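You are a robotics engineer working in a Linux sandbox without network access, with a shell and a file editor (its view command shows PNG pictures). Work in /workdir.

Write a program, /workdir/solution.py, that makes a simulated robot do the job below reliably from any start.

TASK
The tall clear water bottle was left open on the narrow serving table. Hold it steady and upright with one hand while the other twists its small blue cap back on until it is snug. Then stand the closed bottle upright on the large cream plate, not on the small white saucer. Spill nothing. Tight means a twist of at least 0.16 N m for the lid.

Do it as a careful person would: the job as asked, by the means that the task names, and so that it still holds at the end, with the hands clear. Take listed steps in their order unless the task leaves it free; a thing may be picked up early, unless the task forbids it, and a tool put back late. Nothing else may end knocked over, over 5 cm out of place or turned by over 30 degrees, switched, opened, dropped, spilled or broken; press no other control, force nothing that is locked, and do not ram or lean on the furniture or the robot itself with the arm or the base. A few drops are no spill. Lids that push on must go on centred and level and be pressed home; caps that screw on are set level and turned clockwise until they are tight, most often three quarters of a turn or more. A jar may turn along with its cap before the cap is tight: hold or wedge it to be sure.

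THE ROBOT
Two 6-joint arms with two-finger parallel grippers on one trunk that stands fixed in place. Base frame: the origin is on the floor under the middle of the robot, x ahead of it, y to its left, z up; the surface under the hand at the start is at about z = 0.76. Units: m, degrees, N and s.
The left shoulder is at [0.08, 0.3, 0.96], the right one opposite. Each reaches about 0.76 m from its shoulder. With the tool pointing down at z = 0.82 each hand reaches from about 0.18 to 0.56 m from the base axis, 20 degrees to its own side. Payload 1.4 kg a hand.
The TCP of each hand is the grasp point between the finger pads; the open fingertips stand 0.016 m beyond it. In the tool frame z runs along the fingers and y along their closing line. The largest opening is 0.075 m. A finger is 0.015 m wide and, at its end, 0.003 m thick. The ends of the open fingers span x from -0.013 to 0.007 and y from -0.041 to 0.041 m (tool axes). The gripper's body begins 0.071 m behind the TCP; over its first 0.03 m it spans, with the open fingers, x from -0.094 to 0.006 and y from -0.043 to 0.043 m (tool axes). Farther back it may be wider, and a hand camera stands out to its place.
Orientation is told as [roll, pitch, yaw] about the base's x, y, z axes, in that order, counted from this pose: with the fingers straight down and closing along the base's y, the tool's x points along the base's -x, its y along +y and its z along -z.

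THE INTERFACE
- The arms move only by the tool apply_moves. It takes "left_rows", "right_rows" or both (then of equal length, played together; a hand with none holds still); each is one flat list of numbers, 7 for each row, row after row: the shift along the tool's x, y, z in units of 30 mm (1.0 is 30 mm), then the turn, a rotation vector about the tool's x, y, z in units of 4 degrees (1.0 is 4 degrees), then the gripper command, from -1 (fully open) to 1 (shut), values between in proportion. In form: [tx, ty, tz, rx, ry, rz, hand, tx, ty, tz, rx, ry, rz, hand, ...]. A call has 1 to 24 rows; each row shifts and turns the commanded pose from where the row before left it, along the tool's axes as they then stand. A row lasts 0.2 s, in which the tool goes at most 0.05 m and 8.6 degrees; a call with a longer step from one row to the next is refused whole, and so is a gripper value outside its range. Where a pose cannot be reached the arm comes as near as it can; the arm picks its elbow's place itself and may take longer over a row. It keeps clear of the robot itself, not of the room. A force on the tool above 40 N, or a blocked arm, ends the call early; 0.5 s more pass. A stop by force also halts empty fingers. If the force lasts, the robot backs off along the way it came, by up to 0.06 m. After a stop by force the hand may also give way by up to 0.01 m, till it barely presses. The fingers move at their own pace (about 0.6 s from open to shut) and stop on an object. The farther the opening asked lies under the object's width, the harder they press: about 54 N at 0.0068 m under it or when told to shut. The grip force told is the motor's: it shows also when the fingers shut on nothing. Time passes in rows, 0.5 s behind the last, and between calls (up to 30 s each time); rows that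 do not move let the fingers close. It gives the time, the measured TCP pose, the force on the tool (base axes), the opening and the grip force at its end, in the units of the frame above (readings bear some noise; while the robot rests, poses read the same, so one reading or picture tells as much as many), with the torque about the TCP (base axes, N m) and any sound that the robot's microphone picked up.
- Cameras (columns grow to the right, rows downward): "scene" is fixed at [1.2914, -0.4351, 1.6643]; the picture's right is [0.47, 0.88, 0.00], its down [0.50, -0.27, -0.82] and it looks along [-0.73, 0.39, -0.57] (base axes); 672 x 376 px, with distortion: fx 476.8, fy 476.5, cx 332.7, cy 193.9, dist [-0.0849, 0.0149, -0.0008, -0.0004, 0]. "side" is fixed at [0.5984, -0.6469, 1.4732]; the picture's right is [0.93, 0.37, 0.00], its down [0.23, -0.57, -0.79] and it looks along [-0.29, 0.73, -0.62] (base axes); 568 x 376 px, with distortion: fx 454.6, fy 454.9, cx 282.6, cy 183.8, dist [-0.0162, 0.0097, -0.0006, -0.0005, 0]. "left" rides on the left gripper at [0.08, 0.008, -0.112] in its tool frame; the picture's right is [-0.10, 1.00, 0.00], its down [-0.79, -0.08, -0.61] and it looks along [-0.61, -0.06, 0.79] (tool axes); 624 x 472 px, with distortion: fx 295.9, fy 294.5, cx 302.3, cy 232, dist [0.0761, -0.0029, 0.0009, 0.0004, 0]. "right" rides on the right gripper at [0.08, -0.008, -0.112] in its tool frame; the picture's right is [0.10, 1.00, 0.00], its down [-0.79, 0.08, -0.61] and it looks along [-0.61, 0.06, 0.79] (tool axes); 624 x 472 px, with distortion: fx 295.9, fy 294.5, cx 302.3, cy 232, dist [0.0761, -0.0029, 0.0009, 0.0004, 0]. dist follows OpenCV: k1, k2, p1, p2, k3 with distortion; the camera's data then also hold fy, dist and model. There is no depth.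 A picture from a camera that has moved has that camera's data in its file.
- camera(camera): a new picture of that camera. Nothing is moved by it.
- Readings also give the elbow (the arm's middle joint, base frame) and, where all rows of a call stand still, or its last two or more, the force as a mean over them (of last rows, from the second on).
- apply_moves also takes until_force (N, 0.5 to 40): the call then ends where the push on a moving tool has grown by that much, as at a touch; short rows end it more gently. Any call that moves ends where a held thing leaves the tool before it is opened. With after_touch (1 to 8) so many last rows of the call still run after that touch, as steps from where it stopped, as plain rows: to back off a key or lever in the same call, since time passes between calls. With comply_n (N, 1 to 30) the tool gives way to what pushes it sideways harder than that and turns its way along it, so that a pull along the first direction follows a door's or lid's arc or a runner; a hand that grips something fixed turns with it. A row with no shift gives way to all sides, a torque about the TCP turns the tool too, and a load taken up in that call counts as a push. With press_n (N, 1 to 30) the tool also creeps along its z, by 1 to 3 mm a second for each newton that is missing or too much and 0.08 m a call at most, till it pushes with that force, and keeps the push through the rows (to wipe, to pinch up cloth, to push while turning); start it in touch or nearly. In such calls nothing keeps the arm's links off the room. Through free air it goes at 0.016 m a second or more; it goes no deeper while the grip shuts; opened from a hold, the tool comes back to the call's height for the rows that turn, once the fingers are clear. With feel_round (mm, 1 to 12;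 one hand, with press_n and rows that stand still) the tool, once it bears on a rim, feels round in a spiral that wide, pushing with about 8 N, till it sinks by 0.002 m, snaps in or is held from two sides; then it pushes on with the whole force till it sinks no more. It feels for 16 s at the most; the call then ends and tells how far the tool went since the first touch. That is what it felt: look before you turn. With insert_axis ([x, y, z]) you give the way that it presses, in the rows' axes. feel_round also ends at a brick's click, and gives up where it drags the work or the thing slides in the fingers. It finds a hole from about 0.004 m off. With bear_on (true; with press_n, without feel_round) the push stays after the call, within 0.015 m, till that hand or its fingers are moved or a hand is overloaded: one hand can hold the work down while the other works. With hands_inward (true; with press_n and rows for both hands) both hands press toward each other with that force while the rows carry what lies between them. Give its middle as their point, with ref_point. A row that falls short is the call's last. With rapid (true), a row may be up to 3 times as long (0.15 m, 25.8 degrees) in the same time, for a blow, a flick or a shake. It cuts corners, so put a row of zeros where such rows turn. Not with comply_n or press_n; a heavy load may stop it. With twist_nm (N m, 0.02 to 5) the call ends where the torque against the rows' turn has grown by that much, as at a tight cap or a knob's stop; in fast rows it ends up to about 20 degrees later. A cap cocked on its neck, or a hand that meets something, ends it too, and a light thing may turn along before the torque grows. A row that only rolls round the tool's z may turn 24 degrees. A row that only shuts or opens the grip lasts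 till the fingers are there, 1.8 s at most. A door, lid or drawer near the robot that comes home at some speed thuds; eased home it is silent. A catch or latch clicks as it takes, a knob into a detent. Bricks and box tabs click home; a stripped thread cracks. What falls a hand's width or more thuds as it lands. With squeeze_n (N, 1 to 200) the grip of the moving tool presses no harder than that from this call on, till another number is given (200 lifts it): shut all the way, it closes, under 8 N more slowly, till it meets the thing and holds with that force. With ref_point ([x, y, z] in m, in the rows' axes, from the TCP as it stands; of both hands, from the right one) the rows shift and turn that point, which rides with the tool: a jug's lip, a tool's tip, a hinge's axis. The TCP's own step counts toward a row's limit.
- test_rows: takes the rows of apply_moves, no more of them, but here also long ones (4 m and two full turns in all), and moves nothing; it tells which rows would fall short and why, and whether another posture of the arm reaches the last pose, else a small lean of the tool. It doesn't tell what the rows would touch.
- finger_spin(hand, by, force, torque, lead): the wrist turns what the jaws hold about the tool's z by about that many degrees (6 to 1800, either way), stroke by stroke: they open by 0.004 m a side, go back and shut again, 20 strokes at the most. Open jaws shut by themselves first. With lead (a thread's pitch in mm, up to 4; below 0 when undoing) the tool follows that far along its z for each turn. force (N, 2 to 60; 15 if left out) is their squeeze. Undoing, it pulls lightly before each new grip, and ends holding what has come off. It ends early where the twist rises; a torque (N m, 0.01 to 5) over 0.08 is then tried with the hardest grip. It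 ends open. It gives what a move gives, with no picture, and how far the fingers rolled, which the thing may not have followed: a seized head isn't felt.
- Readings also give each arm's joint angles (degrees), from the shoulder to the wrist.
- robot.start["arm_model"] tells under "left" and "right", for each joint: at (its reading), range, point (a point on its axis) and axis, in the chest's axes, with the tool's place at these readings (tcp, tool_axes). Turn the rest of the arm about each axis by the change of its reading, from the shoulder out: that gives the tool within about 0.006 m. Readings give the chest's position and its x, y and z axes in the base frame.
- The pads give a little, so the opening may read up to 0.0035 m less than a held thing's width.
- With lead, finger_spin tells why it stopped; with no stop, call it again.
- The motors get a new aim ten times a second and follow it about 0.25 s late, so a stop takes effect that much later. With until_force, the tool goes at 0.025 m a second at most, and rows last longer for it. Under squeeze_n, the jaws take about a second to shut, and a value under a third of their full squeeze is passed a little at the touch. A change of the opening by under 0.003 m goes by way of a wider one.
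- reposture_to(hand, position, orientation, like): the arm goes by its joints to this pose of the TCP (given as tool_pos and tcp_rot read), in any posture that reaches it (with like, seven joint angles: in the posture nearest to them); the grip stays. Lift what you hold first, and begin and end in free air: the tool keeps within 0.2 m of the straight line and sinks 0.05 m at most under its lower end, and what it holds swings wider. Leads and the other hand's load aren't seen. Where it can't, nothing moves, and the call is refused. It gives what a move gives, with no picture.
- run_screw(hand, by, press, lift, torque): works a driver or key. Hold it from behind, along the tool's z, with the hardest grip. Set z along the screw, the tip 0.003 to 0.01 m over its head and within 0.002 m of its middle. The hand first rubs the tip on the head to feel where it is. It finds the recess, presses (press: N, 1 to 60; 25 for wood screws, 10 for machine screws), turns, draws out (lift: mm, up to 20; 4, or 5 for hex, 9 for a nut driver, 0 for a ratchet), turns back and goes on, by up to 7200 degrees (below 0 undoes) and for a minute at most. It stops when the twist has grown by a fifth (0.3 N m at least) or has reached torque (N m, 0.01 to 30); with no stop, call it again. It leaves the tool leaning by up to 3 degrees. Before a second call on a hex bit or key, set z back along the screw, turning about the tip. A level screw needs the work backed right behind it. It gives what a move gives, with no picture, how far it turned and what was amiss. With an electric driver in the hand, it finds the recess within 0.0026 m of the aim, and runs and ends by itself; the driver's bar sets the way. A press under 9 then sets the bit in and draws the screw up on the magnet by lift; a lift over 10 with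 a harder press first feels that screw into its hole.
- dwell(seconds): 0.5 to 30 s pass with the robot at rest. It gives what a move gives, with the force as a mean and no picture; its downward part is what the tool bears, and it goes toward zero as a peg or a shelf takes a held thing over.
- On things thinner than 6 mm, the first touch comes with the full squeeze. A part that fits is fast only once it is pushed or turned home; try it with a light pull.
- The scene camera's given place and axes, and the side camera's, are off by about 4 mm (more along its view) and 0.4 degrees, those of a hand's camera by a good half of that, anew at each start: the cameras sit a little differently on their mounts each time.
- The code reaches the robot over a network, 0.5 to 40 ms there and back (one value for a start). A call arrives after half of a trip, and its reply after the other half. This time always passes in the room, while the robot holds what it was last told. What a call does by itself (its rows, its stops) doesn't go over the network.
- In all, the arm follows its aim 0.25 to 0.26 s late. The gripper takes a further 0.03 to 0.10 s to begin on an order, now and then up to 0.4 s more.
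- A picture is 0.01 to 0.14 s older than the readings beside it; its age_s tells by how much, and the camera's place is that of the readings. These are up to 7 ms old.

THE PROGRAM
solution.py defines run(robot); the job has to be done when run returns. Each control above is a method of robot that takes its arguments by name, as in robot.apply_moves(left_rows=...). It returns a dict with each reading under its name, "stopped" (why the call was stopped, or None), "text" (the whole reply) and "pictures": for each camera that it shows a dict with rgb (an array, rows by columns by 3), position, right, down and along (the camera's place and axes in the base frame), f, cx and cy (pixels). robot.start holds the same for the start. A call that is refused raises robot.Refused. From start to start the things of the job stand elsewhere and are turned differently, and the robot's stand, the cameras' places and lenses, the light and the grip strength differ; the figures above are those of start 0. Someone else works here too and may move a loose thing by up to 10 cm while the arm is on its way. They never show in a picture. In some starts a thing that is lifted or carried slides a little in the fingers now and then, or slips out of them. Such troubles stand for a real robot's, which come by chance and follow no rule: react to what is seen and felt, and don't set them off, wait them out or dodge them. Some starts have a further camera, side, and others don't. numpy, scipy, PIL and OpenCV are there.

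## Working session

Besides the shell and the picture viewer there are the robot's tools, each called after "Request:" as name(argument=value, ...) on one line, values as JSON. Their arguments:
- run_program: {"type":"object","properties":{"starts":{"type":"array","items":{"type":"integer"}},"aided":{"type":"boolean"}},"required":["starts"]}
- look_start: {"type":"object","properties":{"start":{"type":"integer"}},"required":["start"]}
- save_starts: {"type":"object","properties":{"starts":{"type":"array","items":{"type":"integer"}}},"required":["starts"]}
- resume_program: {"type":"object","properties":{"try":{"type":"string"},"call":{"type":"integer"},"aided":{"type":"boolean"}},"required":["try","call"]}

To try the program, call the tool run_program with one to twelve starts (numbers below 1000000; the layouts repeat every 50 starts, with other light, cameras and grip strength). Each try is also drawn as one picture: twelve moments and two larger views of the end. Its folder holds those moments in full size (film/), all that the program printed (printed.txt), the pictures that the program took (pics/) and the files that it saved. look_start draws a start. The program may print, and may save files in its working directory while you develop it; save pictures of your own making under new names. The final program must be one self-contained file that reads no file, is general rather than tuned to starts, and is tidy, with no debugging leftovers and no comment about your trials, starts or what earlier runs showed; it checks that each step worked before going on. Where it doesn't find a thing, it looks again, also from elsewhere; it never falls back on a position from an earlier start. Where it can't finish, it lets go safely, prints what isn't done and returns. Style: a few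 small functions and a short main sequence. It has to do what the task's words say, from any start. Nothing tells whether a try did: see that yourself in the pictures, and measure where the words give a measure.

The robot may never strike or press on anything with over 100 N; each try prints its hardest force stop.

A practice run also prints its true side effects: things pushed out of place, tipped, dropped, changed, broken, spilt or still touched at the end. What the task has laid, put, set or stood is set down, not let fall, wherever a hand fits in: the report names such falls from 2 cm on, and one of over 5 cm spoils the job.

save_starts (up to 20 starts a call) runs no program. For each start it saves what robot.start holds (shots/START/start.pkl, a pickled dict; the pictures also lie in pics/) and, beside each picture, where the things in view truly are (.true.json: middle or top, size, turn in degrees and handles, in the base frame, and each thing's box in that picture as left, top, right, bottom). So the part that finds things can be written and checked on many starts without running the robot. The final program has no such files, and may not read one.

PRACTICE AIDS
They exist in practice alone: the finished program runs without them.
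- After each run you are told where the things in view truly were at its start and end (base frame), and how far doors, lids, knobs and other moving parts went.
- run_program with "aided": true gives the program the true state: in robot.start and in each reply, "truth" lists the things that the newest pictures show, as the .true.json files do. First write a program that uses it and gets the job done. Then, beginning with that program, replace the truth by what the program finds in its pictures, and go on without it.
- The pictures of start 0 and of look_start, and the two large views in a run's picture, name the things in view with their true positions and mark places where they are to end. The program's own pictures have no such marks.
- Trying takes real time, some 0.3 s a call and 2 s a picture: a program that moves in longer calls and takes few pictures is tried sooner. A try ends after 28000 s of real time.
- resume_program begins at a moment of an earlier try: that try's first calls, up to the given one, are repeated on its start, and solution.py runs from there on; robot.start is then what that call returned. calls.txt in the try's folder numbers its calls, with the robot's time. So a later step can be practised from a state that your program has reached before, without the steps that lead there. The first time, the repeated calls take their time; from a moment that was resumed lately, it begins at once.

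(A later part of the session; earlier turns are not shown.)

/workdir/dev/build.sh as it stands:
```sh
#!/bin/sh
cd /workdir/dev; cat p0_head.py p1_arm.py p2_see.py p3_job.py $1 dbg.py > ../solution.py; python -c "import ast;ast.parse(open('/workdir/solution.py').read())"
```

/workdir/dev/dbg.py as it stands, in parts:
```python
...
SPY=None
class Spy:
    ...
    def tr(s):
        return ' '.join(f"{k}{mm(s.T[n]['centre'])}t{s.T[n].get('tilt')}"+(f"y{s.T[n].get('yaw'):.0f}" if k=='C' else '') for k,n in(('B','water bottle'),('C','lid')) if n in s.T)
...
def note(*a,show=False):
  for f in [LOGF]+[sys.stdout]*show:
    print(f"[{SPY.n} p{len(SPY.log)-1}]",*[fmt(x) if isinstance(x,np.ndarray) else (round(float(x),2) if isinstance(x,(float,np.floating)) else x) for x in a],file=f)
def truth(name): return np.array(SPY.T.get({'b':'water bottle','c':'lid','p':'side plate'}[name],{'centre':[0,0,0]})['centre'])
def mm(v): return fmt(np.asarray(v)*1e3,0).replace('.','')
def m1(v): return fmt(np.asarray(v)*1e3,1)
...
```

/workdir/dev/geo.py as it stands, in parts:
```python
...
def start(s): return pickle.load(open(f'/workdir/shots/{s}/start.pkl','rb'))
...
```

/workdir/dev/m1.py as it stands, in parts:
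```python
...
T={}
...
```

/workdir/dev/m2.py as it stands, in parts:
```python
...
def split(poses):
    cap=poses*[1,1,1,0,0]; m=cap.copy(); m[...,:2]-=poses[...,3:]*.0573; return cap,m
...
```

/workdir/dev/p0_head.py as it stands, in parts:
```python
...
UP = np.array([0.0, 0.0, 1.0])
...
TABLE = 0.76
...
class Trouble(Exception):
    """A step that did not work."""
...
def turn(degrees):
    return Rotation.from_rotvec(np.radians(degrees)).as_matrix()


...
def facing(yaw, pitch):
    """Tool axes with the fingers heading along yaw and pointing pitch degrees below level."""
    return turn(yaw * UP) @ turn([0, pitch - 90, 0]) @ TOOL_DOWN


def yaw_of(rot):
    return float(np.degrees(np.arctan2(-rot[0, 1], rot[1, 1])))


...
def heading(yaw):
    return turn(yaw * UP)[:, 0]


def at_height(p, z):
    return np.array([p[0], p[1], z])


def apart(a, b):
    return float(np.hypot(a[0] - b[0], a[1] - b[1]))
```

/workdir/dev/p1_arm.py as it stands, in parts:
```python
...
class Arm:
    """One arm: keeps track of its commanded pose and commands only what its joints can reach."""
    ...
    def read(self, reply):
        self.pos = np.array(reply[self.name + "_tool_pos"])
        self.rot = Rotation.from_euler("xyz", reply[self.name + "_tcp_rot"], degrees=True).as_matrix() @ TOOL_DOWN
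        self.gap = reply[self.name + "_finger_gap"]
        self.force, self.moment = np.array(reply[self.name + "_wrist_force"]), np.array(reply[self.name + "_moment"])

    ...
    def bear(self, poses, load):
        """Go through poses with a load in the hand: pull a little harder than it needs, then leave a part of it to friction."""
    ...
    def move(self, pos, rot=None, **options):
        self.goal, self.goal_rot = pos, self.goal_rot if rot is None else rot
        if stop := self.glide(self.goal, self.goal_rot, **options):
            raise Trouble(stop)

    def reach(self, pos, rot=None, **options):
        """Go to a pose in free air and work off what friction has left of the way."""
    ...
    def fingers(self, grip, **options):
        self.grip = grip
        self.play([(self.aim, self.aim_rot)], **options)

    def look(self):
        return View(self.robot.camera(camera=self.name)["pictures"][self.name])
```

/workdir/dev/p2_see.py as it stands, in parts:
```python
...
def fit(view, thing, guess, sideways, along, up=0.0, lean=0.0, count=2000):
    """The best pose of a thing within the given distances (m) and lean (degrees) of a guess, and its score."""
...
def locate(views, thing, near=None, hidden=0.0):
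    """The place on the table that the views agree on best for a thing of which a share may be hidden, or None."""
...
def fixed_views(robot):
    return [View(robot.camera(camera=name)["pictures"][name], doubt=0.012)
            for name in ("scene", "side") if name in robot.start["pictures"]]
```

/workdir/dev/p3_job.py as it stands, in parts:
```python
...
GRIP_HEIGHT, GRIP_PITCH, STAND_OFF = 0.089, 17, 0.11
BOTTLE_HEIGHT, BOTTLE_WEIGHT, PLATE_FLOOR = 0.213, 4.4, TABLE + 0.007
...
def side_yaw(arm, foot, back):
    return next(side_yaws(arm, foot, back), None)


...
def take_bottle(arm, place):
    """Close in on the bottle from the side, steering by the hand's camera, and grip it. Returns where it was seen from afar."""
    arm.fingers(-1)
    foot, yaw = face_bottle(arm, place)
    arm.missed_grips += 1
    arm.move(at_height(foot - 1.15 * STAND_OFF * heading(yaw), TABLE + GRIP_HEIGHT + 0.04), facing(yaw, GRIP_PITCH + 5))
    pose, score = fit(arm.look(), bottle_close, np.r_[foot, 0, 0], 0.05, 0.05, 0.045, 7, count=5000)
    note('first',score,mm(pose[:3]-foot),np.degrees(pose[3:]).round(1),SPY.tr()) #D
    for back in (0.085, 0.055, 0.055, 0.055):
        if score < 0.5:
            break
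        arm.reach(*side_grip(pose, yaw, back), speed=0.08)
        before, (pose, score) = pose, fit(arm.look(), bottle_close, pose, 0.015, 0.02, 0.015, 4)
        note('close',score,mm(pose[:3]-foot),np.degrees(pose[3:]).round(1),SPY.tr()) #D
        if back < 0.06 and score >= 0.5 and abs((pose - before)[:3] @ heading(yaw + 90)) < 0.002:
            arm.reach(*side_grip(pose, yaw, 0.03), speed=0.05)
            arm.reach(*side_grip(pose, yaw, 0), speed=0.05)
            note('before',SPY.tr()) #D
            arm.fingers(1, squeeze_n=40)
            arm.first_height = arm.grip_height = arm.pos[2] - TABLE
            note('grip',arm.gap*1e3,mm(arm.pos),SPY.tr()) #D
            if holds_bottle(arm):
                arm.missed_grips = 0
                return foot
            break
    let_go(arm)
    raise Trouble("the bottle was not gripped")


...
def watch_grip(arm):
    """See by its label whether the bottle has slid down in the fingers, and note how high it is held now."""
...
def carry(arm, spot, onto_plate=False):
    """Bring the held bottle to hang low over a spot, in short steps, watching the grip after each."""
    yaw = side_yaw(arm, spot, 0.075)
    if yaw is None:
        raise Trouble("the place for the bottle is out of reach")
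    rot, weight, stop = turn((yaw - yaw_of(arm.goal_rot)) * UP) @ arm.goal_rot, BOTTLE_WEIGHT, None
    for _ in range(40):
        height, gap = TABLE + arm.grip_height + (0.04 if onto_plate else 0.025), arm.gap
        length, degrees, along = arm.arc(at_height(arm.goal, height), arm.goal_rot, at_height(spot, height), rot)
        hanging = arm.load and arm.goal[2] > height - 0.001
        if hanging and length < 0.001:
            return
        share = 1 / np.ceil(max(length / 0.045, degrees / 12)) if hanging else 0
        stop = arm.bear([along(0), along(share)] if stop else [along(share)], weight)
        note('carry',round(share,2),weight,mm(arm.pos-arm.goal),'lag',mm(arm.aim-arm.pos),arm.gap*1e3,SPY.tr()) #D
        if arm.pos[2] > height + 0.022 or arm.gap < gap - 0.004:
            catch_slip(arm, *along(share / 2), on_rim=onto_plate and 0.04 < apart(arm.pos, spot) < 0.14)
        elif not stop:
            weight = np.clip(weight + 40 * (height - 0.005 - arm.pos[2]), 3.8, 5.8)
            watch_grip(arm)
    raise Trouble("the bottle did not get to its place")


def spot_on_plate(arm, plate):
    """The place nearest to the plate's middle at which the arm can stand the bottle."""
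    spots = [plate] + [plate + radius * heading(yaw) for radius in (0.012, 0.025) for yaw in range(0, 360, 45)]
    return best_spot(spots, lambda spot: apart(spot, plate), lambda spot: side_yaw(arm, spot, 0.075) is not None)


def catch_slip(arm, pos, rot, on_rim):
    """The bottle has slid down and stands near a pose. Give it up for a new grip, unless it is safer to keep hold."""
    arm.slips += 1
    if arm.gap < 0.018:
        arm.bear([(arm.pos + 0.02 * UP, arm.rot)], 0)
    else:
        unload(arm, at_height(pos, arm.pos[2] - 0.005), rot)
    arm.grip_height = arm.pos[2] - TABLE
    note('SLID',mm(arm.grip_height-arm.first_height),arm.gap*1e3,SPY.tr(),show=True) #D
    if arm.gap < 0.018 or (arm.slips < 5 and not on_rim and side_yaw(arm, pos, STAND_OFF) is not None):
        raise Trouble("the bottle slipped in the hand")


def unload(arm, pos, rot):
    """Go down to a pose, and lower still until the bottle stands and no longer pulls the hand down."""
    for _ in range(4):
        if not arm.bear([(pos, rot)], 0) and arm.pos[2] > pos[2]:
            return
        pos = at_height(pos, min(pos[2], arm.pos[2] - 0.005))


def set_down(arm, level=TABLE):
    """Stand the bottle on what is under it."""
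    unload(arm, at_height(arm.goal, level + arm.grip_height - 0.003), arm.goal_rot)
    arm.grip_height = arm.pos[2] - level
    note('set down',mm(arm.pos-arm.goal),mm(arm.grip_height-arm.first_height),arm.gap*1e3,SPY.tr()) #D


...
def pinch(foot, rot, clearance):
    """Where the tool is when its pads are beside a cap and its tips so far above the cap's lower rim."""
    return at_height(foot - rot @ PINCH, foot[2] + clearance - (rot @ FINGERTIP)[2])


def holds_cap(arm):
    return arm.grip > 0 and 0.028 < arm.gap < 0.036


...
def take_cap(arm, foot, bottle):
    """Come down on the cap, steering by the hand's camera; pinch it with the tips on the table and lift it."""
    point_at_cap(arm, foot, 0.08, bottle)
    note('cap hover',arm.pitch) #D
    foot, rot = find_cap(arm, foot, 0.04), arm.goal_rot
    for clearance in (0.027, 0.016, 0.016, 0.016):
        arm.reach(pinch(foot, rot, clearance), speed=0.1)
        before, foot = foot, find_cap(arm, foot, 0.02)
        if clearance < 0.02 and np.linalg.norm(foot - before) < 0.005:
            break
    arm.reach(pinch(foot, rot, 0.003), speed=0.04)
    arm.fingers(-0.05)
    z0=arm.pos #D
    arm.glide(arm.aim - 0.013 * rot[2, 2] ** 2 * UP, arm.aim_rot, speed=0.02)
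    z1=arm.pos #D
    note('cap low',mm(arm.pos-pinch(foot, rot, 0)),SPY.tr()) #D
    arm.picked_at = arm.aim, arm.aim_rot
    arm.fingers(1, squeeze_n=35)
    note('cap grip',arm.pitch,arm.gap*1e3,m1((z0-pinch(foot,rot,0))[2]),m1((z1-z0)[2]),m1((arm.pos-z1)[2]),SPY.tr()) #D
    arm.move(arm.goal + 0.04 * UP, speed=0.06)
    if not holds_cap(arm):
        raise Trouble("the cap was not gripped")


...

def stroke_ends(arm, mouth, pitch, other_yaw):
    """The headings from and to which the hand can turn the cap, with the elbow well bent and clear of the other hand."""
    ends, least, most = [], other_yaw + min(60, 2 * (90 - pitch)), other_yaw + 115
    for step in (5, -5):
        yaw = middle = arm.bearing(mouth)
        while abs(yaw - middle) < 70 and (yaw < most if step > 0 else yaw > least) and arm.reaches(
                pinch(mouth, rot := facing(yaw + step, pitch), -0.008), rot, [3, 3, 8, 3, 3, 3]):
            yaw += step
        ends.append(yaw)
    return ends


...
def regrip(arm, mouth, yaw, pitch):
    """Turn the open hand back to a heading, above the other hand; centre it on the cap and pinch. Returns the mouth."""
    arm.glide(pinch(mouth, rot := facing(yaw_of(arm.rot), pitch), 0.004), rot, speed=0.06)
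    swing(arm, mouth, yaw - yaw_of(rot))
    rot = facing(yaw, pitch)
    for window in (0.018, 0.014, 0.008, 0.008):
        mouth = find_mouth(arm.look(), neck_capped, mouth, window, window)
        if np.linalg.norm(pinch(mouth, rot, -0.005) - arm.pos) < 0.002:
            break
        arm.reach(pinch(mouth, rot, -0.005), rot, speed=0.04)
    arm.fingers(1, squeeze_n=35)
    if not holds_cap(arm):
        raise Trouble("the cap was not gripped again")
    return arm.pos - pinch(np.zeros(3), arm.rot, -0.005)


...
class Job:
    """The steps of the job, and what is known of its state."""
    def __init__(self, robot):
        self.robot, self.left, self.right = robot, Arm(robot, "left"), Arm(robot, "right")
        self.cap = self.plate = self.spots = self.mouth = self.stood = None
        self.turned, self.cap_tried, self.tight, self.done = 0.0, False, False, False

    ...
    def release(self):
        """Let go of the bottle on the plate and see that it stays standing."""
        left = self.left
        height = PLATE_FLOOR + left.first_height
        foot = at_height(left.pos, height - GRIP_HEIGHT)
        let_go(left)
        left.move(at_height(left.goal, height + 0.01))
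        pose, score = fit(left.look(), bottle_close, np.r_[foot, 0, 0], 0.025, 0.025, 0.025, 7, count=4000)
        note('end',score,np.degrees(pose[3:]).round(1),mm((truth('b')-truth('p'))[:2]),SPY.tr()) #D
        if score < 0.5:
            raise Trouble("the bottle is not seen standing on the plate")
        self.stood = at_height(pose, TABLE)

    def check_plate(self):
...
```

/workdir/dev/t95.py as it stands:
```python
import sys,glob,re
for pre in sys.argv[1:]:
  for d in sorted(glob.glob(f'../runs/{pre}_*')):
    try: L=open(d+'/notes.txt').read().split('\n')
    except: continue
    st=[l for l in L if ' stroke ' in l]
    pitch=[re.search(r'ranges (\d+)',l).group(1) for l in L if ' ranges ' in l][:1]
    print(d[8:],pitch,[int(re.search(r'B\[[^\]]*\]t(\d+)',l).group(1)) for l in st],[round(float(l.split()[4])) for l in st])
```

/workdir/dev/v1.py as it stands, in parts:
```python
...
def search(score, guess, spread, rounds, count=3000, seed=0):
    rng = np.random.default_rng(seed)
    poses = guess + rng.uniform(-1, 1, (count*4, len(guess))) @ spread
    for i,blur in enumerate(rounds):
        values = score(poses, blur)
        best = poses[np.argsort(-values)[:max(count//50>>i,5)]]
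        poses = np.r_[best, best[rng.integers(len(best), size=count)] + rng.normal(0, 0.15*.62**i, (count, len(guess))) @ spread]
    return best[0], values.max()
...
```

View /workdir/dev/o.png

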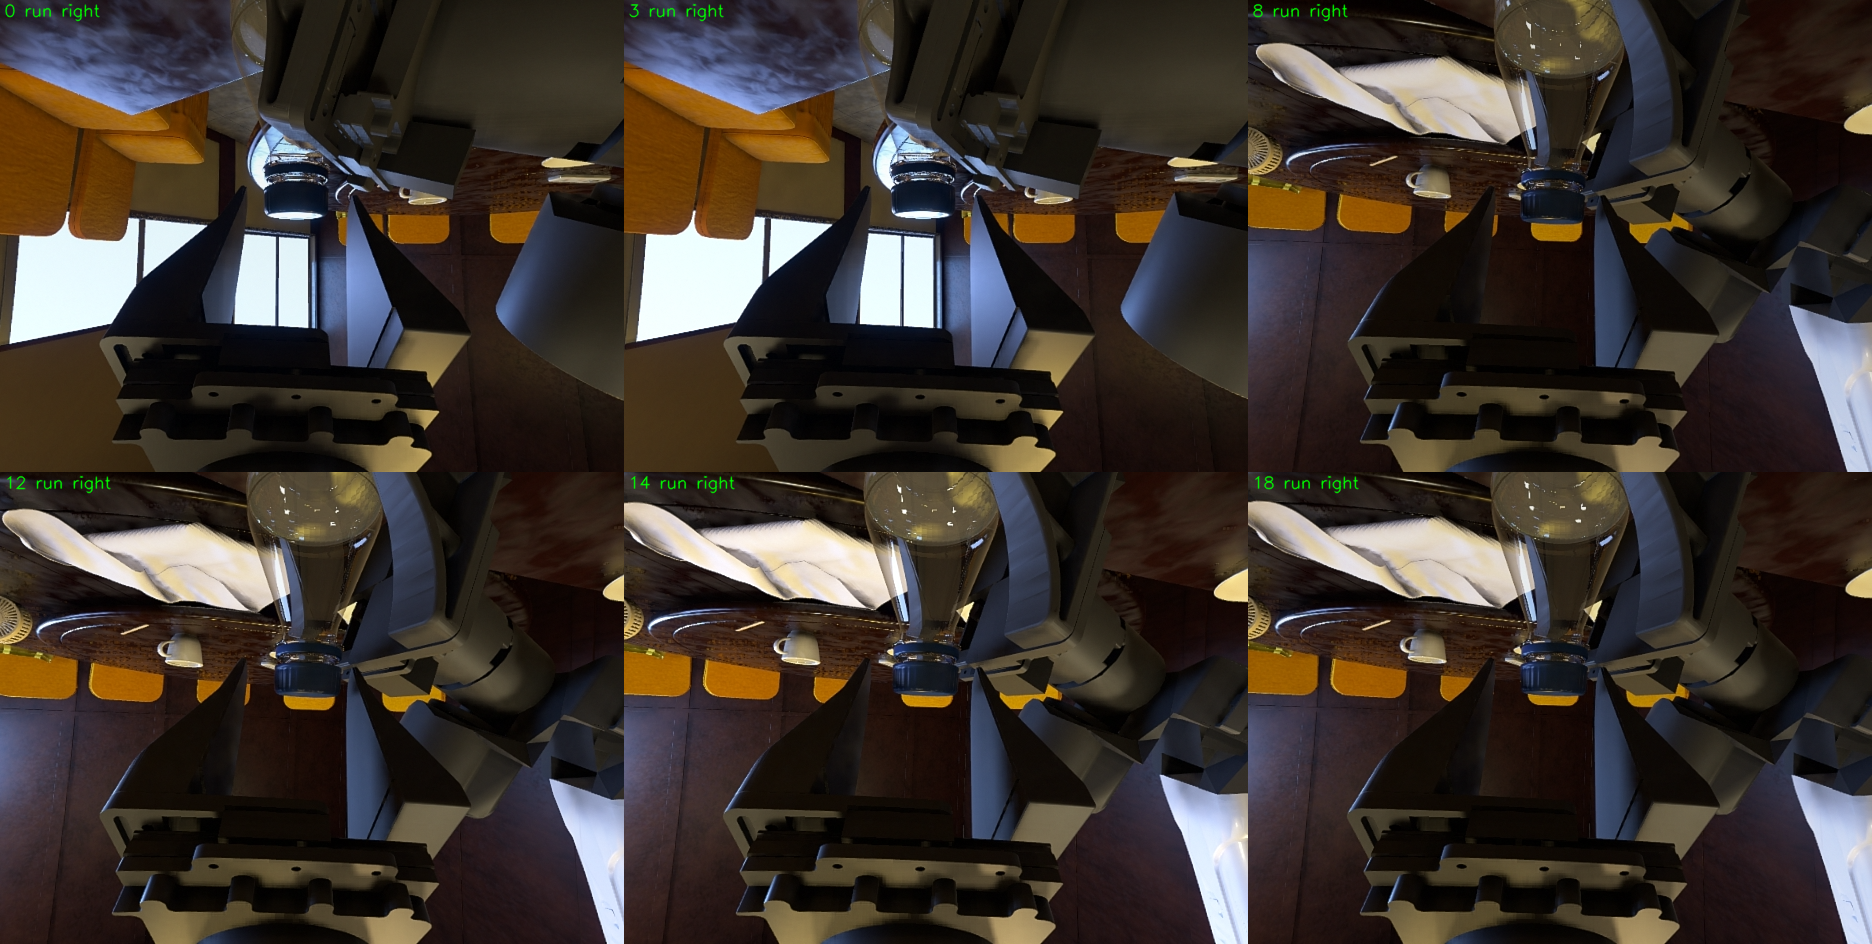

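```bash
cd /workdir/dev; python - <<'E'
s=open('p3_job.py').read()
def rep(a,b,n=1):
    global s
    assert s.count(a)==n,(a,s.count(a))
    s=s.replace(a,b)
rep('''def stroke_ends(arm,''','''def on_cap(mouth, rot):
    """Where the tool pinches the seated cap: deep, but less so for a flat hand, which lies close over the other one."""
    return pinch(mouth, rot, -0.01 * rot[2, 2] ** 2)


def stroke_ends(arm,''')
rep("pinch(mouth, rot := facing(yaw + step, pitch), -0.008), rot,","on_cap(mouth - 0.003 * UP, rot := facing(yaw + step, pitch)), rot,")
rep("np.linalg.norm(pinch(mouth, rot, -0.005) - arm.pos)","np.linalg.norm(on_cap(mouth, rot) - arm.pos)")
rep("arm.reach(pinch(mouth, rot, -0.005), rot, speed=0.04)","arm.reach(on_cap(mouth, rot), rot, speed=0.04)")
rep("return arm.pos - pinch(np.zeros(3), arm.rot, -0.005)","return arm.pos - on_cap(np.zeros(3), arm.rot)")
rep('''    arm.fingers(1, squeeze_n=35)
    if not holds_cap(arm):
        raise Trouble("the cap was not gripped again")''','''    z0=arm.pos #D
    arm.fingers(1, squeeze_n=35)
    note('pinch',pitch,arm.gap*1e3,m1(z0-on_cap(mouth,rot)),m1(arm.pos-z0)) #D
    if not holds_cap(arm):
        raise Trouble("the cap was not gripped again")''')
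# take_bottle split
rep('''    """Close in on the bottle from the side, steering by the hand's camera, and grip it. Returns where it was seen from afar."""''',
'''    """Come down before the bottle and grip it from the side. Returns where it was seen from afar."""''')
rep('''    note('first',score,mm(pose[:3]-foot),np.degrees(pose[3:]).round(1),SPY.tr()) #D
    for back''','''    note('first',score,mm(pose[:3]-foot),np.degrees(pose[3:]).round(1),SPY.tr()) #D
    close_in(arm, pose, score, yaw)
    arm.missed_grips = 0
    return foot


def close_in(arm, pose, score, yaw):
    """Close in on the seen bottle along a heading, steering by the hand's camera, and grip it."""
    foot=pose[:3] #D
    for back''')
rep('''                arm.missed_grips = 0
                return foot
            break''','''                return
            break''')
rep('''        if arm.pos[2] > height + 0.022 or arm.gap < gap - 0.004:
            catch_slip(arm, *along(share / 2), on_rim=onto_plate and 0.04 < apart(arm.pos, spot) < 0.14)
        elif not stop:
            weight = np.clip(weight + 40 * (height - 0.005 - arm.pos[2]), 3.8, 5.8)
            watch_grip(arm)
''','''        over_plate = onto_plate and apart(arm.pos, spot) < 0.14
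        if arm.pos[2] > height + 0.022 or arm.gap < gap - 0.004:
            catch_slip(arm, *along(share / 2), on_rim=over_plate and apart(arm.pos, spot) > 0.04)
        elif not stop:
            weight = np.clip(weight + 40 * (height - 0.005 - arm.pos[2]), 3.8, 5.8)
            watch_grip(arm)
            if arm.grip_height > arm.first_height + 0.03 and not over_plate and can_regrip(arm, arm.goal):
                arm.slips += 1
                raise Trouble("the bottle has slid down in the hand")
''')
rep('''def catch_slip(''','''def can_regrip(arm, place):
    return arm.slips < 6 and side_yaw(arm, place, STAND_OFF) is not None


def catch_slip(''')
rep("if arm.gap < 0.018 or (arm.slips < 5 and not on_rim and side_yaw(arm, pos, STAND_OFF) is not None):","if arm.gap < 0.018 or (not on_rim and can_regrip(arm, pos)):")
rep('''        """Let go of the bottle on the plate and see that it stays standing."""''','''        """Let go of the bottle on the plate and see that it stays standing; take it again if it is far from the middle."""''')
rep('''        self.stood = at_height(pose, TABLE)
''','''        self.stood, self.placings = at_height(pose, TABLE), self.placings + 1
        if self.placings < 3 and apart(pose, spot_on_plate(left, self.plate)) > 0.025:
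            note('RECENTRE',mm((pose[:3]-self.plate)[:2]),SPY.tr(),show=True) #D
            close_in(left, pose, score, yaw_of(left.goal_rot))
            self.stood = None
''')
rep("self.turned, self.cap_tried, self.tight, self.done = 0.0, False, False, False","self.turned, self.placings, self.cap_tried, self.tight, self.done = 0.0, 0, False, False, False")
open('p3_job.py','w').write(s)
E
cat > x_centre.py <<'E'

_sop=Job.stand_on_plate
def _off(self):
    if self.placings: return _sop(self)
    left=self.left
    self.plate=locate(fixed_views(self.robot), plate_lying, self.plate, hidden=0.4)
    k=int(abs(self.plate[0])*1e4)%8
    spot=next(s for s in (self.plate+0.042*heading(45*(k+i)) for i in range(8)) if side_yaw(left,s,0.075) is not None)
    carry(left,spot,onto_plate=True); set_down(left,PLATE_FLOOR); self.release()
Job.stand_on_plate=_off
E
./build.sh x_centre.py
```

```text
(no output)
```

Request:
run_program(starts=[6003,6013,6024,6028,6046,6049,6025,6026,6027,6029,6030,6031], aided=true)

```text
start 6003: the program ran to its end; ended at 330 s after 273 calls; force stops 0; side effects: none; picture: runs/078_start6003/film.png
truly, at the start (base frame, m): water bottle middle [0.526, -0.334, 0.866], turned -32.0 degrees; side plate middle [0.442, 0.163, 0.77], turned 81.0 degrees; lid middle [0.48, -0.46, 0.766], turned -90.0 degrees
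truly, at the end (base frame, m): water bottle middle [0.464, 0.167, 0.873], turned 68.0 degrees; side plate middle [0.442, 0.163, 0.77], turned 81.0 degrees; lid middle [0.464, 0.167, 0.976], turned 100.0 degrees
[129 p35] SEATED after 2 want [1.2,0.0] B[446,-142,867]t1 C[445,-141,973]t1y-48
The cap is tight after 278 degrees, with 0.50 N m at the wrist.
[229 p59] RECENTRE [22,27] B[474,189,873]t0 C[474,189,976]t0y78
Done: the closed bottle stands on the plate.

start 6013: the program ran to its end; ended at 378 s after 318 calls; force stops 0; side effects: none; picture: runs/078_start6013/film.png
truly, at the start (base frame, m): water bottle middle [0.29, 0.161, 0.866], turned 62.0 degrees; side plate middle [0.041, 0.595, 0.77], turned -178.0 degrees; lid middle [0.52, 0.088, 0.766], turned -45.0 degrees; cloth napkin middle [0.724, 0.369, 0.768]; paper tissue middle [0.498, 0.655, 0.763]
truly, at the end (base frame, m): water bottle middle [0.047, 0.596, 0.873], turned -138.0 degrees; side plate middle [0.041, 0.595, 0.77], turned -178.0 degrees; lid middle [0.047, 0.596, 0.976], turned -114.0 degrees
[123 p31] SEATED after 1 want [0.8,0.0] B[417,149,867]t1 C[418,148,973]t1y-31
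The cap is tight after 275 degrees, with 0.44 N m at the wrist.
[275 p71] RECENTRE [-37,-0] B[7,591,873]t0 C[7,591,976]t0y-103
Done: the closed bottle stands on the plate.

start 6024: the program ran to its end; ended at 340 s after 312 calls; force stops 0; side effects: none; picture: runs/078_start6024/film.png
truly, at the start (base frame, m): water bottle middle [0.575, 0.04, 0.866], turned 93.0 degrees; side plate middle [0.364, 0.363, 0.77], turned 55.0 degrees; cloth napkin middle [0.724, 0.369, 0.768]; lid middle [0.669, -0.061, 0.766], turned -45.0 degrees; paper tissue middle [0.498, 0.655, 0.763]
truly, at the end (base frame, m): water bottle middle [0.331, 0.339, 0.873], turned -122.0 degrees; side plate middle [0.364, 0.363, 0.77], turned 55.0 degrees; lid middle [0.331, 0.339, 0.976], turned -153.0 degrees
[103 p24] SEATED after 1 want [0.8,0.0] B[513,98,866]t0 C[513,98,973]t0y-24
The cap is tight after 275 degrees, with 0.57 N m at the wrist.
[270 p61] RECENTRE [-10,-40] B[363,321,873]t1 C[363,323,977]t1y139
[286 p66] watch 0.88 30.9 0.0 true 23.1
[298 p71] RECENTRE [-38,-14] B[331,339,873]t0 C[331,339,976]t0y-153
Trouble: the left hand did not get to its place
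Done: the closed bottle stands on the plate.

start 6028: the program ran to its end; ended at 313 s after 254 calls; force stops 0; side effects: none; picture: runs/078_start6028/film.png
truly, at the start (base frame, m): water bottle middle [0.543, -0.504, 0.866], turned 117.0 degrees; side plate middle [0.457, 0.17, 0.77], turned -24.0 degrees; lid middle [0.48, -0.587, 0.766], turned -90.0 degrees
truly, at the end (base frame, m): water bottle middle [0.457, 0.172, 0.873], turned -138.0 degrees; side plate middle [0.457, 0.17, 0.77], turned -24.0 degrees; lid middle [0.457, 0.172, 0.976], turned 105.0 degrees
[138 p39] SEATED after 1 want [0.8,0.0] B[448,-178,867]t0 C[448,-178,973]t0y-37
The cap is tight after 277 degrees, with 0.46 N m at the wrist.
[214 p60] RECENTRE [20,26] B[480,200,873]t0 C[480,200,976]t0y96
Done: the closed bottle stands on the plate.

start 6046: the program ran to its end; ended at 361 s after 287 calls; force stops 0; side effects: none; picture: runs/078_start6046/film.png
truly, at the start (base frame, m): water bottle middle [0.467, 0.014, 0.866], turned -110.0 degrees; side plate middle [0.124, 0.58, 0.77], turned -2.0 degrees; lid middle [0.617, 0.062, 0.766], turned -45.0 degrees; cloth napkin middle [0.759, 0.405, 0.768]; paper tissue middle [0.533, 0.69, 0.763]
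truly, at the end (base frame, m): water bottle middle [0.12, 0.586, 0.873], turned 25.0 degrees; side plate middle [0.124, 0.58, 0.77], turned -2.0 degrees; lid middle [0.12, 0.586, 0.976], turned -123.0 degrees
Trouble: the bottle was not gripped
[144 p42] SEATED after 2 want [0.8,0.0] B[392,118,867]t1 C[394,119,973]t1y-27
The cap is tight after 269 degrees, with 0.52 N m at the wrist.
[247 p73] RECENTRE [-37,2] B[85,586,873]t0 C[85,586,976]t0y-115
Done: the closed bottle stands on the plate.

start 6049: the program ran to its end; ended at 415 s after 364 calls; force stops 0; side effects: none; picture: runs/078_start6049/film.png
truly, at the start (base frame, m): water bottle middle [0.524, -0.267, 0.866], turned -38.0 degrees; side plate middle [0.569, 0.377, 0.77], turned -44.0 degrees; lid middle [0.63, -0.229, 0.766], turned -90.0 degrees
truly, at the end (base frame, m): water bottle middle [0.575, 0.368, 0.873], turned 23.0 degrees; side plate middle [0.569, 0.378, 0.77], turned -45.0 degrees; lid middle [0.575, 0.368, 0.976], turned 71.0 degrees
[47 p15] TEXT bear ['stopped in row 6 (right hand): the arm was blocked; the comm']
[48 p15] TEXT bear ['stopped in row 11 (right hand): the arm was blocked; the com']
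[49 p15] TEXT bear ['stopped in row 10 (right hand): the arm was blocked; the com']
[52 p15] TEXT bear ['stopped in row 5 (right hand): the arm was blocked; the comm']
[53 p15] SLID 6 63.4 B[528,-117,867]t3 C[630,-229,766]t0y-90
Trouble: the bottle slipped in the hand
[58 p15] RESYNC right [6,2,6]
[148 p39] SEATED after 1 want [0.8,0.0] B[537,-93,867]t0 C[537,-93,973]t0y-73
The cap is tight after 264 degrees, with 0.42 N m at the wrist.
[316 p77] RECENTRE [30,20] B[604,399,873]t0 C[604,399,976]t0y74
[357 p87] RESYNC left [1,-5,8]
Done: the closed bottle stands on the plate.

start 6025: the program ran to its end; ended at 314 s after 263 calls; force stops 0; side effects: none; picture: runs/078_start6025/film.png
truly, at the start (base frame, m): water bottle middle [0.549, -0.29, 0.866], turned -70.0 degrees; side plate middle [0.41, 0.31, 0.77], turned -177.0 degrees; lid middle [0.48, -0.347, 0.766], turned -90.0 degrees; cloth napkin middle [0.823, -0.301, 0.768]
truly, at the end (base frame, m): water bottle middle [0.405, 0.294, 0.873], turned 63.0 degrees; side plate middle [0.41, 0.31, 0.77], turned -177.0 degrees; lid middle [0.405, 0.294, 0.976], turned 129.0 degrees
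[134 p36] SEATED after 4 want [-0.5,-0.2] B[467,-156,867]t0 C[467,-156,973]t0y-59
The cap is tight after 275 degrees, with 0.55 N m at the wrist.
[227 p61] RECENTRE [1,-45] B[407,269,873]t0 C[407,269,976]t0y123
Done: the closed bottle stands on the plate.

start 6026: the program ran to its end; ended at 309 s after 243 calls; force stops 0; side effects: none; picture: runs/078_start6026/film.png
truly, at the start (base frame, m): water bottle middle [0.37, -0.515, 0.866], turned -73.0 degrees; side plate middle [0.495, 0.108, 0.77], turned 55.0 degrees; lid middle [0.48, -0.567, 0.766], turned -90.0 degrees
truly, at the end (base frame, m): water bottle middle [0.5, 0.095, 0.873], turned 21.0 degrees; side plate middle [0.495, 0.108, 0.77], turned 55.0 degrees; lid middle [0.5, 0.095, 0.976], turned 83.0 degrees
[135 p38] SEATED after 2 want [-0.2,0.0] B[397,-231,867]t0 C[397,-231,973]t0y-41
The cap is tight after 268 degrees, with 0.45 N m at the wrist.
[200 p57] RECENTRE [-35,23] B[470,128,873]t0 C[470,128,976]t0y85
[236 p66] RESYNC left [-0,-3,11]
Done: the closed bottle stands on the plate.

start 6027: the program ran to its end; ended at 293 s after 240 calls; force stops 0; side effects: none; picture: runs/078_start6027/film.png
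truly, at the start (base frame, m): water bottle middle [0.468, -0.13, 0.866], turned -60.0 degrees; side plate middle [0.545, 0.249, 0.77], turned -1.0 degrees; lid middle [0.55, -0.34, 0.766], turned -90.0 degrees; cloth napkin middle [0.823, -0.251, 0.768]
truly, at the end (base frame, m): water bottle middle [0.559, 0.245, 0.873], turned -21.0 degrees; side plate middle [0.549, 0.249, 0.77], turned -1.0 degrees; lid middle [0.559, 0.245, 0.976], turned 58.0 degrees
[118 p29] SEATED after 9 want [1.0,-0.8] B[469,-131,867]t1 C[468,-129,973]t1y-73
The cap is tight after 269 degrees, with 0.43 N m at the wrist.
[185 p47] watch 0.82 11.1 0.0 true 13.3
[198 p52] RECENTRE [31,2] B[590,239,873]t0 C[589,240,976]t0y57
Done: the closed bottle stands on the plate.

start 6029: the program ran to its end; ended at 304 s after 246 calls; force stops 0; side effects: none; picture: runs/078_start6029/film.png
truly, at the start (base frame, m): water bottle middle [0.47, -0.31, 0.866], turned -20.0 degrees; side plate middle [0.399, 0.143, 0.77], turned 176.0 degrees; lid middle [0.48, -0.446, 0.766], turned -90.0 degrees
truly, at the end (base frame, m): water bottle middle [0.397, 0.146, 0.873], turned -8.0 degrees; side plate middle [0.399, 0.143, 0.77], turned 176.0 degrees; lid middle [0.397, 0.146, 0.976], turned 27.0 degrees
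[120 p32] SEATED after 1 want [0.8,0.0] B[426,-162,867]t1 C[425,-161,973]t1y-50
The cap is tight after 276 degrees, with 0.51 N m at the wrist.
[207 p55] RECENTRE [-26,32] B[374,162,873]t0 C[374,162,976]t0y25
[232 p61] SLID 73 40.2 B[384,162,875]t10 C[373,176,977]t10y25
Trouble: the bottle slipped in the hand
Done: the closed bottle stands on the plate.

start 6030: the program ran to its end; ended at 259 s after 225 calls; force stops 0; side effects: none; picture: runs/078_start6030/film.png
truly, at the start (base frame, m): water bottle middle [0.529, -0.138, 0.866], turned -117.0 degrees; side plate middle [0.421, 0.246, 0.77], turned 117.0 degrees; lid middle [0.48, -0.307, 0.766], turned -90.0 degrees; cloth napkin middle [0.823, -0.251, 0.768]
truly, at the end (base frame, m): water bottle middle [0.417, 0.248, 0.873], turned -49.0 degrees; side plate middle [0.421, 0.246, 0.77], turned 117.0 degrees; lid middle [0.417, 0.248, 0.976], turned 95.0 degrees
[95 p24] SEATED after 1 want [0.8,0.0] B[453,-125,867]t0 C[453,-125,973]t0y-66
The cap is tight after 268 degrees, with 0.46 N m at the wrist.
[185 p47] RECENTRE [-37,-32] B[388,220,873]t1 C[389,222,977]t1y104
Done: the closed bottle stands on the plate.

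start 6031: the program ran to its end; ended at 319 s after 274 calls; force stops 0; side effects: none; picture: runs/078_start6031/film.png
truly, at the start (base frame, m): water bottle middle [0.446, -0.137, 0.866], turned 19.0 degrees; side plate middle [0.605, 0.228, 0.77], turned -151.0 degrees; lid middle [0.58, -0.292, 0.766], turned -90.0 degrees
truly, at the end (base frame, m): water bottle middle [0.607, 0.227, 0.873], turned 66.0 degrees; side plate middle [0.605, 0.228, 0.77], turned -151.0 degrees; lid middle [0.607, 0.227, 0.976], turned 73.0 degrees
[87 p22] SEATED after 2 want [0.8,0.0] B[446,-139,867]t0 C[446,-139,973]t0y-64
The cap is tight after 274 degrees, with 0.49 N m at the wrist.
[148 p33] TEXT bear ['stopped in row 8 (left hand): the held thing left the tool; ']
[149 p33] SLID 83 27.5 B[431,-125,868]t5 C[424,-119,971]t5y25
Trouble: the bottle slipped in the hand
[177 p41] TEXT bear ['stopped in row 8 (left hand): the held thing left the tool; ']
[178 p41] SLID 81 36.4 B[432,-134,868]t5 C[428,-127,971]t5y33
Trouble: the bottle slipped in the hand
[235 p63] RECENTRE [-25,33] B[580,253,873]t0 C[580,253,976]t0y79
[253 p68] watch 0.87 47.6 0.0 true 41.5
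Done: the closed bottle stands on the plate.
```

```bash
cd /workdir/runs; tail -32 078_start6024/notes.txt | cut -c1-170; grep -h "pinch" 078_*/notes.txt | awk '{print $4,$5,$6,$7}' | sort -n | awk 'NR%2==0' | head -40; cd ../dev; python t95.py 078; grep -B6 -A3 TROUBLE ../runs/078_start6046/notes.txt | cut -c1-150
```

```text
[255 p55] watch 0.65 0.5 -0.4 true 3.4
[256 p55] carry 0.2 4.51 [-1,0,-3] lag [14,-4,27] 63.3 B[465,214,899]t5 C[473,216,1002]t5y96
[257 p56] watch 0.62 0.1 -0.4 true 3.9
[258 p56] carry 0.25 4.44 [-2,0,-4] lag [13,-3,24] 63.3 B[442,248,898]t5 C[450,252,1001]t5y107
[259 p57] watch 0.6 0.2 -0.4 true 4.1
[260 p57] carry 0.33 4.4 [-3,2,-4] lag [12,-3,20] 63.3 B[416,279,898]t5 C[423,284,1001]t5y117
[261 p58] watch 0.58 0.9 -0.4 true 4.6
[262 p58] carry 0.5 4.34 [-2,2,-3] lag [11,-3,16] 63.3 B[389,304,898]t5 C[395,311,1001]t5y128
[263 p59] watch 0.58 0.4 -0.4 true 5.3
[264 p59] carry 1.0 4.25 [-5,3,-5] lag [11,-2,16] 63.3 B[359,326,895]t6 C[363,335,998]t6y138
[265 p60] watch 0.58 0.3 -0.4 true 6.2
[266 p60] set down [-0,4,9] 6 63.3 B[363,327,874]t4 C[363,335,977]t4y139
[270 p61] end 0.97 [3.200,-1.700] [-1,-42] B[363,321,873]t1 C[363,323,977]t1y139
[270 p61] RECENTRE [-10,-40] B[363,321,873]t1 C[363,323,977]t1y139
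[273 p62] close 0.99 [-1,1,1] [3.600,-2.000] B[363,321,873]t1 C[363,323,977]t1y139
[276 p63] close 0.96 [1,2,0] [3.400,-1.700] B[363,321,873]t1 C[363,323,977]t1y139
[281 p63] before B[363,321,873]t1 C[363,323,977]t1y139
[282 p63] grip 63.6 [362,323,854] B[361,322,873]t0 C[360,323,976]t0y139
[284 p65] plate [3,1] [-3,-41] B[361,322,873]t0 C[360,323,976]t0y139
[285 p65] carry 0 4.4 [-5,2,-3] lag [11,-1,15] 64.2 B[350,322,880]t6 C[359,317,983]t6y136
[286 p66] watch 0.88 30.9 0.0 true 23.1
[287 p66] carry 0 4.34 [-4,1,-2] lag [10,-0,14] 64.2 B[351,321,912]t5 C[359,317,1015]t5y136
[288 p67] watch 0.87 30.8 30.9 true 23.9
[289 p67] carry 1.0 4.2 [-3,-1,-2] lag [9,2,14] 64.2 B[357,359,912]t5 C[366,356,1015]t5y144
[290 p68] watch 0.91 30.6 30.9 true 23.7
[292 p70] plate [4,0] [-7,-4] B[357,359,912]t5 C[366,356,1015]t5y144
[294 p70] set down [-4,2,5] 24 64.1 B[356,362,875]t7 C[368,363,977]t7y143
[298 p71] end 0.81 [1.500,-4.400] [-33,-24] B[331,339,873]t0 C[331,339,976]t0y-153
[298 p71] RECENTRE [-38,-14] B[331,339,873]t0 C[331,339,976]t0y-153
[302 p71] TROUBLE the left hand did not get to its place B[331,339,873]t0 C[331,339,976]t0y-153
[308 p73] check False [4,2] [-1,10] [-38,-15]
[312 p75] time 340.2
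42 30.0 [0.6,-1.0,0.6] [0.5,2.2,2.0]
42 30.2 [0.9,-1.2,0.9] [-0.9,1.9,-1.2]
42 30.3 [-0.4,-1.3,1.0] [-0.6,-0.1,-2.6]
42 30.3 [-1.1,0.1,-0.3] [1.0,0.2,0.7]
42 30.4 [0.2,-0.4,0.7] [-1.5,0.2,0.2]
42 30.5 [-0.1,0.7,-0.8] [-0.3,0.3,-0.1]
42 30.5 [0.5,0.4,-0.0] [-0.8,0.5,-0.1]
42 30.6 [-0.6,-1.5,0.3] [-0.4,1.0,-0.3]
42 30.8 [-0.7,-0.4,-0.3] [-0.3,-0.2,-2.5]
42 31.2 [-0.7,-0.6,-3.3] [0.7,0.1,0.1]
42 31.5 [-0.1,-0.2,-2.3] [0.1,-0.2,-1.9]
72 30.7 [0.2,-0.1,-0.8] [-0.6,0.1,2.8]
78 30.1 [0.5,-0.2,-0.3] [-1.5,1.0,1.0]
78 30.4 [0.2,0.5,-0.4] [-1.6,-0.5,2.2]
78 30.5 [0.8,-0.3,0.6] [-1.6,0.8,0.1]
78 30.7 [-0.2,1.4,1.0] [0.1,1.9,-0.2]
78 30.9 [-0.7,-0.9,0.2] [-0.5,1.0,0.1]
84 31.2 [-0.1,0.3,1.4] [0.3,0.1,-0.9]
84 31.3 [-1.0,-0.1,-0.2] [-0.2,1.0,-1.2]
84 31.4 [-1.0,-0.6,1.6] [-0.8,0.7,0.0]
84 31.5 [-0.6,-0.2,-0.1] [0.3,-0.1,0.0]
90 30.8 [0.9,-0.9,-0.6] [-1.3,0.1,0.1]
078_start6003 ['84'] [3, 5, 5, 4] [40, 103, 103, 32]
078_start6013 ['42'] [1, 1, 2, 2, 2, 1] [31, 54, 54, 54, 54, 28]
078_start6024 ['42'] [0, 1, 1, 2, 3, 3, 4, 4, 4] [5, 34, 34, 34, 34, 34, 34, 33, 33]
078_start6025 ['78'] [0, 0, 1, 1] [30, 99, 99, 48]
078_start6026 ['90'] [1, 2, 2] [51, 119, 98]
078_start6027 ['78'] [1, 3, 4, 3] [24, 89, 90, 66]
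078_start6028 ['84'] [2, 4, 4, 4] [35, 104, 104, 35]
078_start6029 ['84'] [1, 3, 3, 2] [45, 109, 108, 14]
078_start6030 ['72'] [0, 3, 4, 4] [23, 85, 85, 75]
078_start6031 ['78'] [2, 3, 3, 3] [39, 94, 94, 48]
078_start6046 ['42'] [1, 2, 2, 2, 2] [49, 55, 55, 55, 56]
078_start6049 ['42'] [0, 2, 2, 2, 3, 3] [4, 55, 55, 55, 55, 40]
[25 p9] hover left [-3,-1,0] B[467,14,866]t0 C[617,62,766]t0y-45
[27 p10] first 0.89 [-6,-4,10] [1.800,-0.800] B[467,14,866]t0 C[617,62,766]t0y-45
[31 p11] close 0.78 [13,-14,5] [0.900,1.800] B[467,14,866]t0 C[617,62,766]t0y-45
[34 p12] close 0.75 [13,-11,6] [-1.600,3.600] B[467,14,866]t0 C[617,62,766]t0y-45
[39 p13] close 0.75 [11,-14,7] [-0.200,4.400] B[467,14,866]t0 C[617,62,766]t0y-45
[44 p14] close 0.75 [9,-10,5] [0.600,1.900] B[467,14,866]t0 C[617,62,766]t0y-45
[46 p14] TROUBLE the bottle was not gripped B[467,14,866]t0 C[617,62,766]t0y-45
[65 p21] survey [4,5] [-5,6] [-2,2]
[70 p24] hover left [-3,-2,0] B[467,14,866]t0 C[617,62,766]t0y-45
[72 p25] first 0.93 [-9,-6,11] [0.500,0.900] B[467,14,866]t0 C[617,62,766]t0y-45
```

```bash
cd /workdir/dev; cat > t97.py <<'E'
import sys,glob,re,numpy as np
def B(l):
    m=re.search(r'B(\[[^\]]*\])t(\d+)',l); return np.array(eval(m.group(1))),int(m.group(2))
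R=[]
for pre in sys.argv[1:]:
  for d in sorted(glob.glob(f'../runs/{pre}_*')):
    try: L=open(d+'/notes.txt').read().split('\n')
    except: continue
    try:
        i=next(i for i,l in enumerate(L) if '] end ' in l)
        p=next(l for l in L if '] plate ' in l); 
        if '] set down' not in L[i-1]: continue
        c=[l for l in L[:i] if '] carry ' in l][-1]
        R.append((B(L[i-1])[1],B(p)[1],B(c)[1],round(np.hypot(*(B(L[i])[0]-B(L[i-1])[0])[:2])),L[i-1].split()[5],d[8:]))
    except Exception as e: pass
print('tilt at set down, after tightening, in carry, moved at release, slid')
for r in sorted(R,reverse=True)[:30]: print(*r)
A=np.array([r[:4] for r in R]); print(len(A),np.corrcoef(A.T).round(2)); print(np.bincount(A[:,0]),np.bincount(A[:,1]))
E
python t97.py 057 059 060 061 062 064 065 067 069 070 071 078
```

```text
tilt at set down, after tightening, in carry, moved at release, slid
7 2 4 23 37 061_start463
6 1 6 10 4 065_start199
6 1 5 6 84 071_start6013
6 1 4 13 -3 078_start6003
5 6 5 10 -6 059_start428
5 4 5 9 -7 065_start437
4 4 4 6 -6 065_start441
4 3 4 6 2 057_start403
4 2 3 7 -5 061_start149
4 2 3 7 -1 062_start437
4 1 5 8 16 061_start99
4 1 3 8 -1 078_start6030
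4 1 2 9 -3 078_start6049
4 0 6 6 6 078_start6024
4 0 4 7 -13 078_start6025
3 3 3 6 -5 059_start437
3 3 3 5 8 069_start478
3 2 5 7 2 069_start3603
3 2 5 6 5 069_start463
3 2 4 6 2 057_start424
3 2 4 5 38 065_start463
3 2 3 6 -3 059_start431
3 2 3 4 -9 064_start403
3 2 1 5 6 059_start430
3 1 4 5 0 057_start413
3 1 3 7 4 064_start424
3 1 3 5 2 061_start424
3 1 2 5 18 069_start449
3 0 4 6 7 069_start424
3 0 4 5 0 065_start259
126 [[1.   0.18 0.72 0.9 ]
 [0.18 1.   0.17 0.22]
 [0.72 0.17 1.   0.65]
 [0.9  0.22 0.65 1.  ]]
[18 40 34 19  9  2  3  1] [39 44 25 11  5  0  1  0  1]
```

```bash
cd /workdir/dev; cat > x_rel.py <<'E'

def run(robot):
    robot.start.update(robot.dwell(seconds=.5))
    arm=Arm(robot,'left'); arm.grip=1; arm.look(); print('held',SPY.tr(),SPY.T['water bottle']['yaw'])
    arm.fingers(-1); arm.look(); print('open',SPY.tr(),SPY.T['water bottle']['yaw'])
    for i in range(8):
        robot.dwell(seconds=.5); arm.look(); print(round(SPY.last['time'],1),SPY.tr(),SPY.T['water bottle']['yaw'])
    arm.move(arm.aim - 0.075 * heading(yaw_of(arm.aim_rot)) + 0.005 * UP, arm.aim_rot, speed=0.06)
    arm.look(); print('back',SPY.tr(),SPY.T['water bottle']['yaw'])
E
./build.sh x_rel.py; grep -n "set down" ../runs/061_start463/notes.txt | tail -1 | cut -c1-150
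```

```text
104:[274 p72] set down [1,-0,5] 37 62.5 B[52,580,875]t7 C[50,591,977]t7y-100
```

Request:
resume_program(try="078_start6024", call=294, aided=true)

```text
start 6024: the program ran to its end; ended at 337 s after 22 calls; force stops 0; side effects: none; picture: runs/079_start6024/film.png
truly, at the start (base frame, m): water bottle middle [0.575, 0.04, 0.866], turned 93.0 degrees; side plate middle [0.364, 0.363, 0.77], turned 55.0 degrees; cloth napkin middle [0.724, 0.369, 0.768]; lid middle [0.669, -0.061, 0.766], turned -45.0 degrees; paper tissue middle [0.498, 0.655, 0.763]
truly, at the end (base frame, m): water bottle middle [0.35, 0.359, 0.873], turned 166.0 degrees; side plate middle [0.364, 0.363, 0.77], turned 55.0 degrees; lid middle [0.35, 0.359, 0.976], turned 163.0 degrees; paper tissue middle [0.498, 0.655, 0.763]; cloth napkin middle [0.724, 0.369, 0.768]
held B[357,362,874]t4 C[365,364,978]t4y167 170.0
open B[350,359,873]t0 C[350,359,976]t0y162 165.0
326.3 B[350,359,873]t0 C[350,359,976]t0y162 165.0
327.4 B[350,359,873]t0 C[350,359,976]t0y162 165.0
328.5 B[350,359,873]t0 C[350,359,976]t0y162 165.0
329.6 B[350,359,873]t0 C[350,359,976]t0y162 165.0
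330.7 B[350,359,873]t0 C[350,359,976]t0y162 165.0
331.8 B[350,359,873]t0 C[350,359,976]t0y162 165.0
332.9 B[350,359,873]t0 C[350,359,976]t0y162 165.0
334.0 B[350,359,873]t0 C[350,359,976]t0y162 165.0
back B[350,359,873]t0 C[350,359,976]t0y163 166.0
```

```bash
cd /workdir/dev; cat > x_rel.py <<'E'

def run(robot):
    robot.start.update(robot.dwell(seconds=.5))
    arm=Arm(robot,'left'); arm.grip=1; yaw=yaw_of(arm.rot); home=arm.pos; arm.first_height=arm.grip_height=arm.pos[2]-TABLE
    def settle():
        arm.fingers(-1)
        arm.move(at_height(arm.aim - 0.075 * heading(yaw),PLATE_FLOOR+GRIP_HEIGHT+.01), facing(yaw,GRIP_PITCH), speed=0.06)
        pose,score=fit(arm.look(), bottle_close, np.r_[at_height(home,PLATE_FLOOR), 0, 0], 0.04, 0.04, 0.025, 7, count=4000)
        close_in(arm,pose,score,yaw)
    for ang in (0,90,180,270,45,135):
      for wait in (0,2):
        settle(); rot0=arm.goal_rot; z=arm.pos[2]
        arm.bear([(at_height(arm.goal,z+.02),rot0)],4.4)
        R=turn(8*heading(yaw+ang+90))@rot0
        arm.bear([(at_height(home,z+.02),R)],4.4)
        unload(arm,at_height(home,z),R)
        arm.look(); a=truth('b'); y=SPY.T['water bottle']['yaw']; t=SPY.T['water bottle']['tilt']
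        arm.fingers(-1)
        if wait: robot.dwell(seconds=wait)
        arm.move(arm.aim - 0.075 * heading(yaw_of(arm.aim_rot)) + 0.005 * UP, arm.aim_rot, speed=0.06)
        arm.look(); print(ang,'wait',wait,'tilt',t,'moved',mm((truth('b')-a)@turn(yaw*UP)),'spin',(SPY.T['water bottle']['yaw']-y+180)%360-180,SPY.T['water bottle']['tilt'])
        arm.aim=arm.aim; arm.move(arm.aim+0.0*UP,arm.aim_rot); 
        def settle():
            arm.move(at_height(home - 0.095 * heading(yaw),PLATE_FLOOR+GRIP_HEIGHT+.01), facing(yaw,GRIP_PITCH), speed=0.06)
            pose,score=fit(arm.look(), bottle_close, np.r_[at_height(home,PLATE_FLOOR), 0, 0], 0.04, 0.04, 0.025, 7, count=4000)
            close_in(arm,pose,score,yaw)
E
./build.sh x_rel.py
```

```text
(no output)
```

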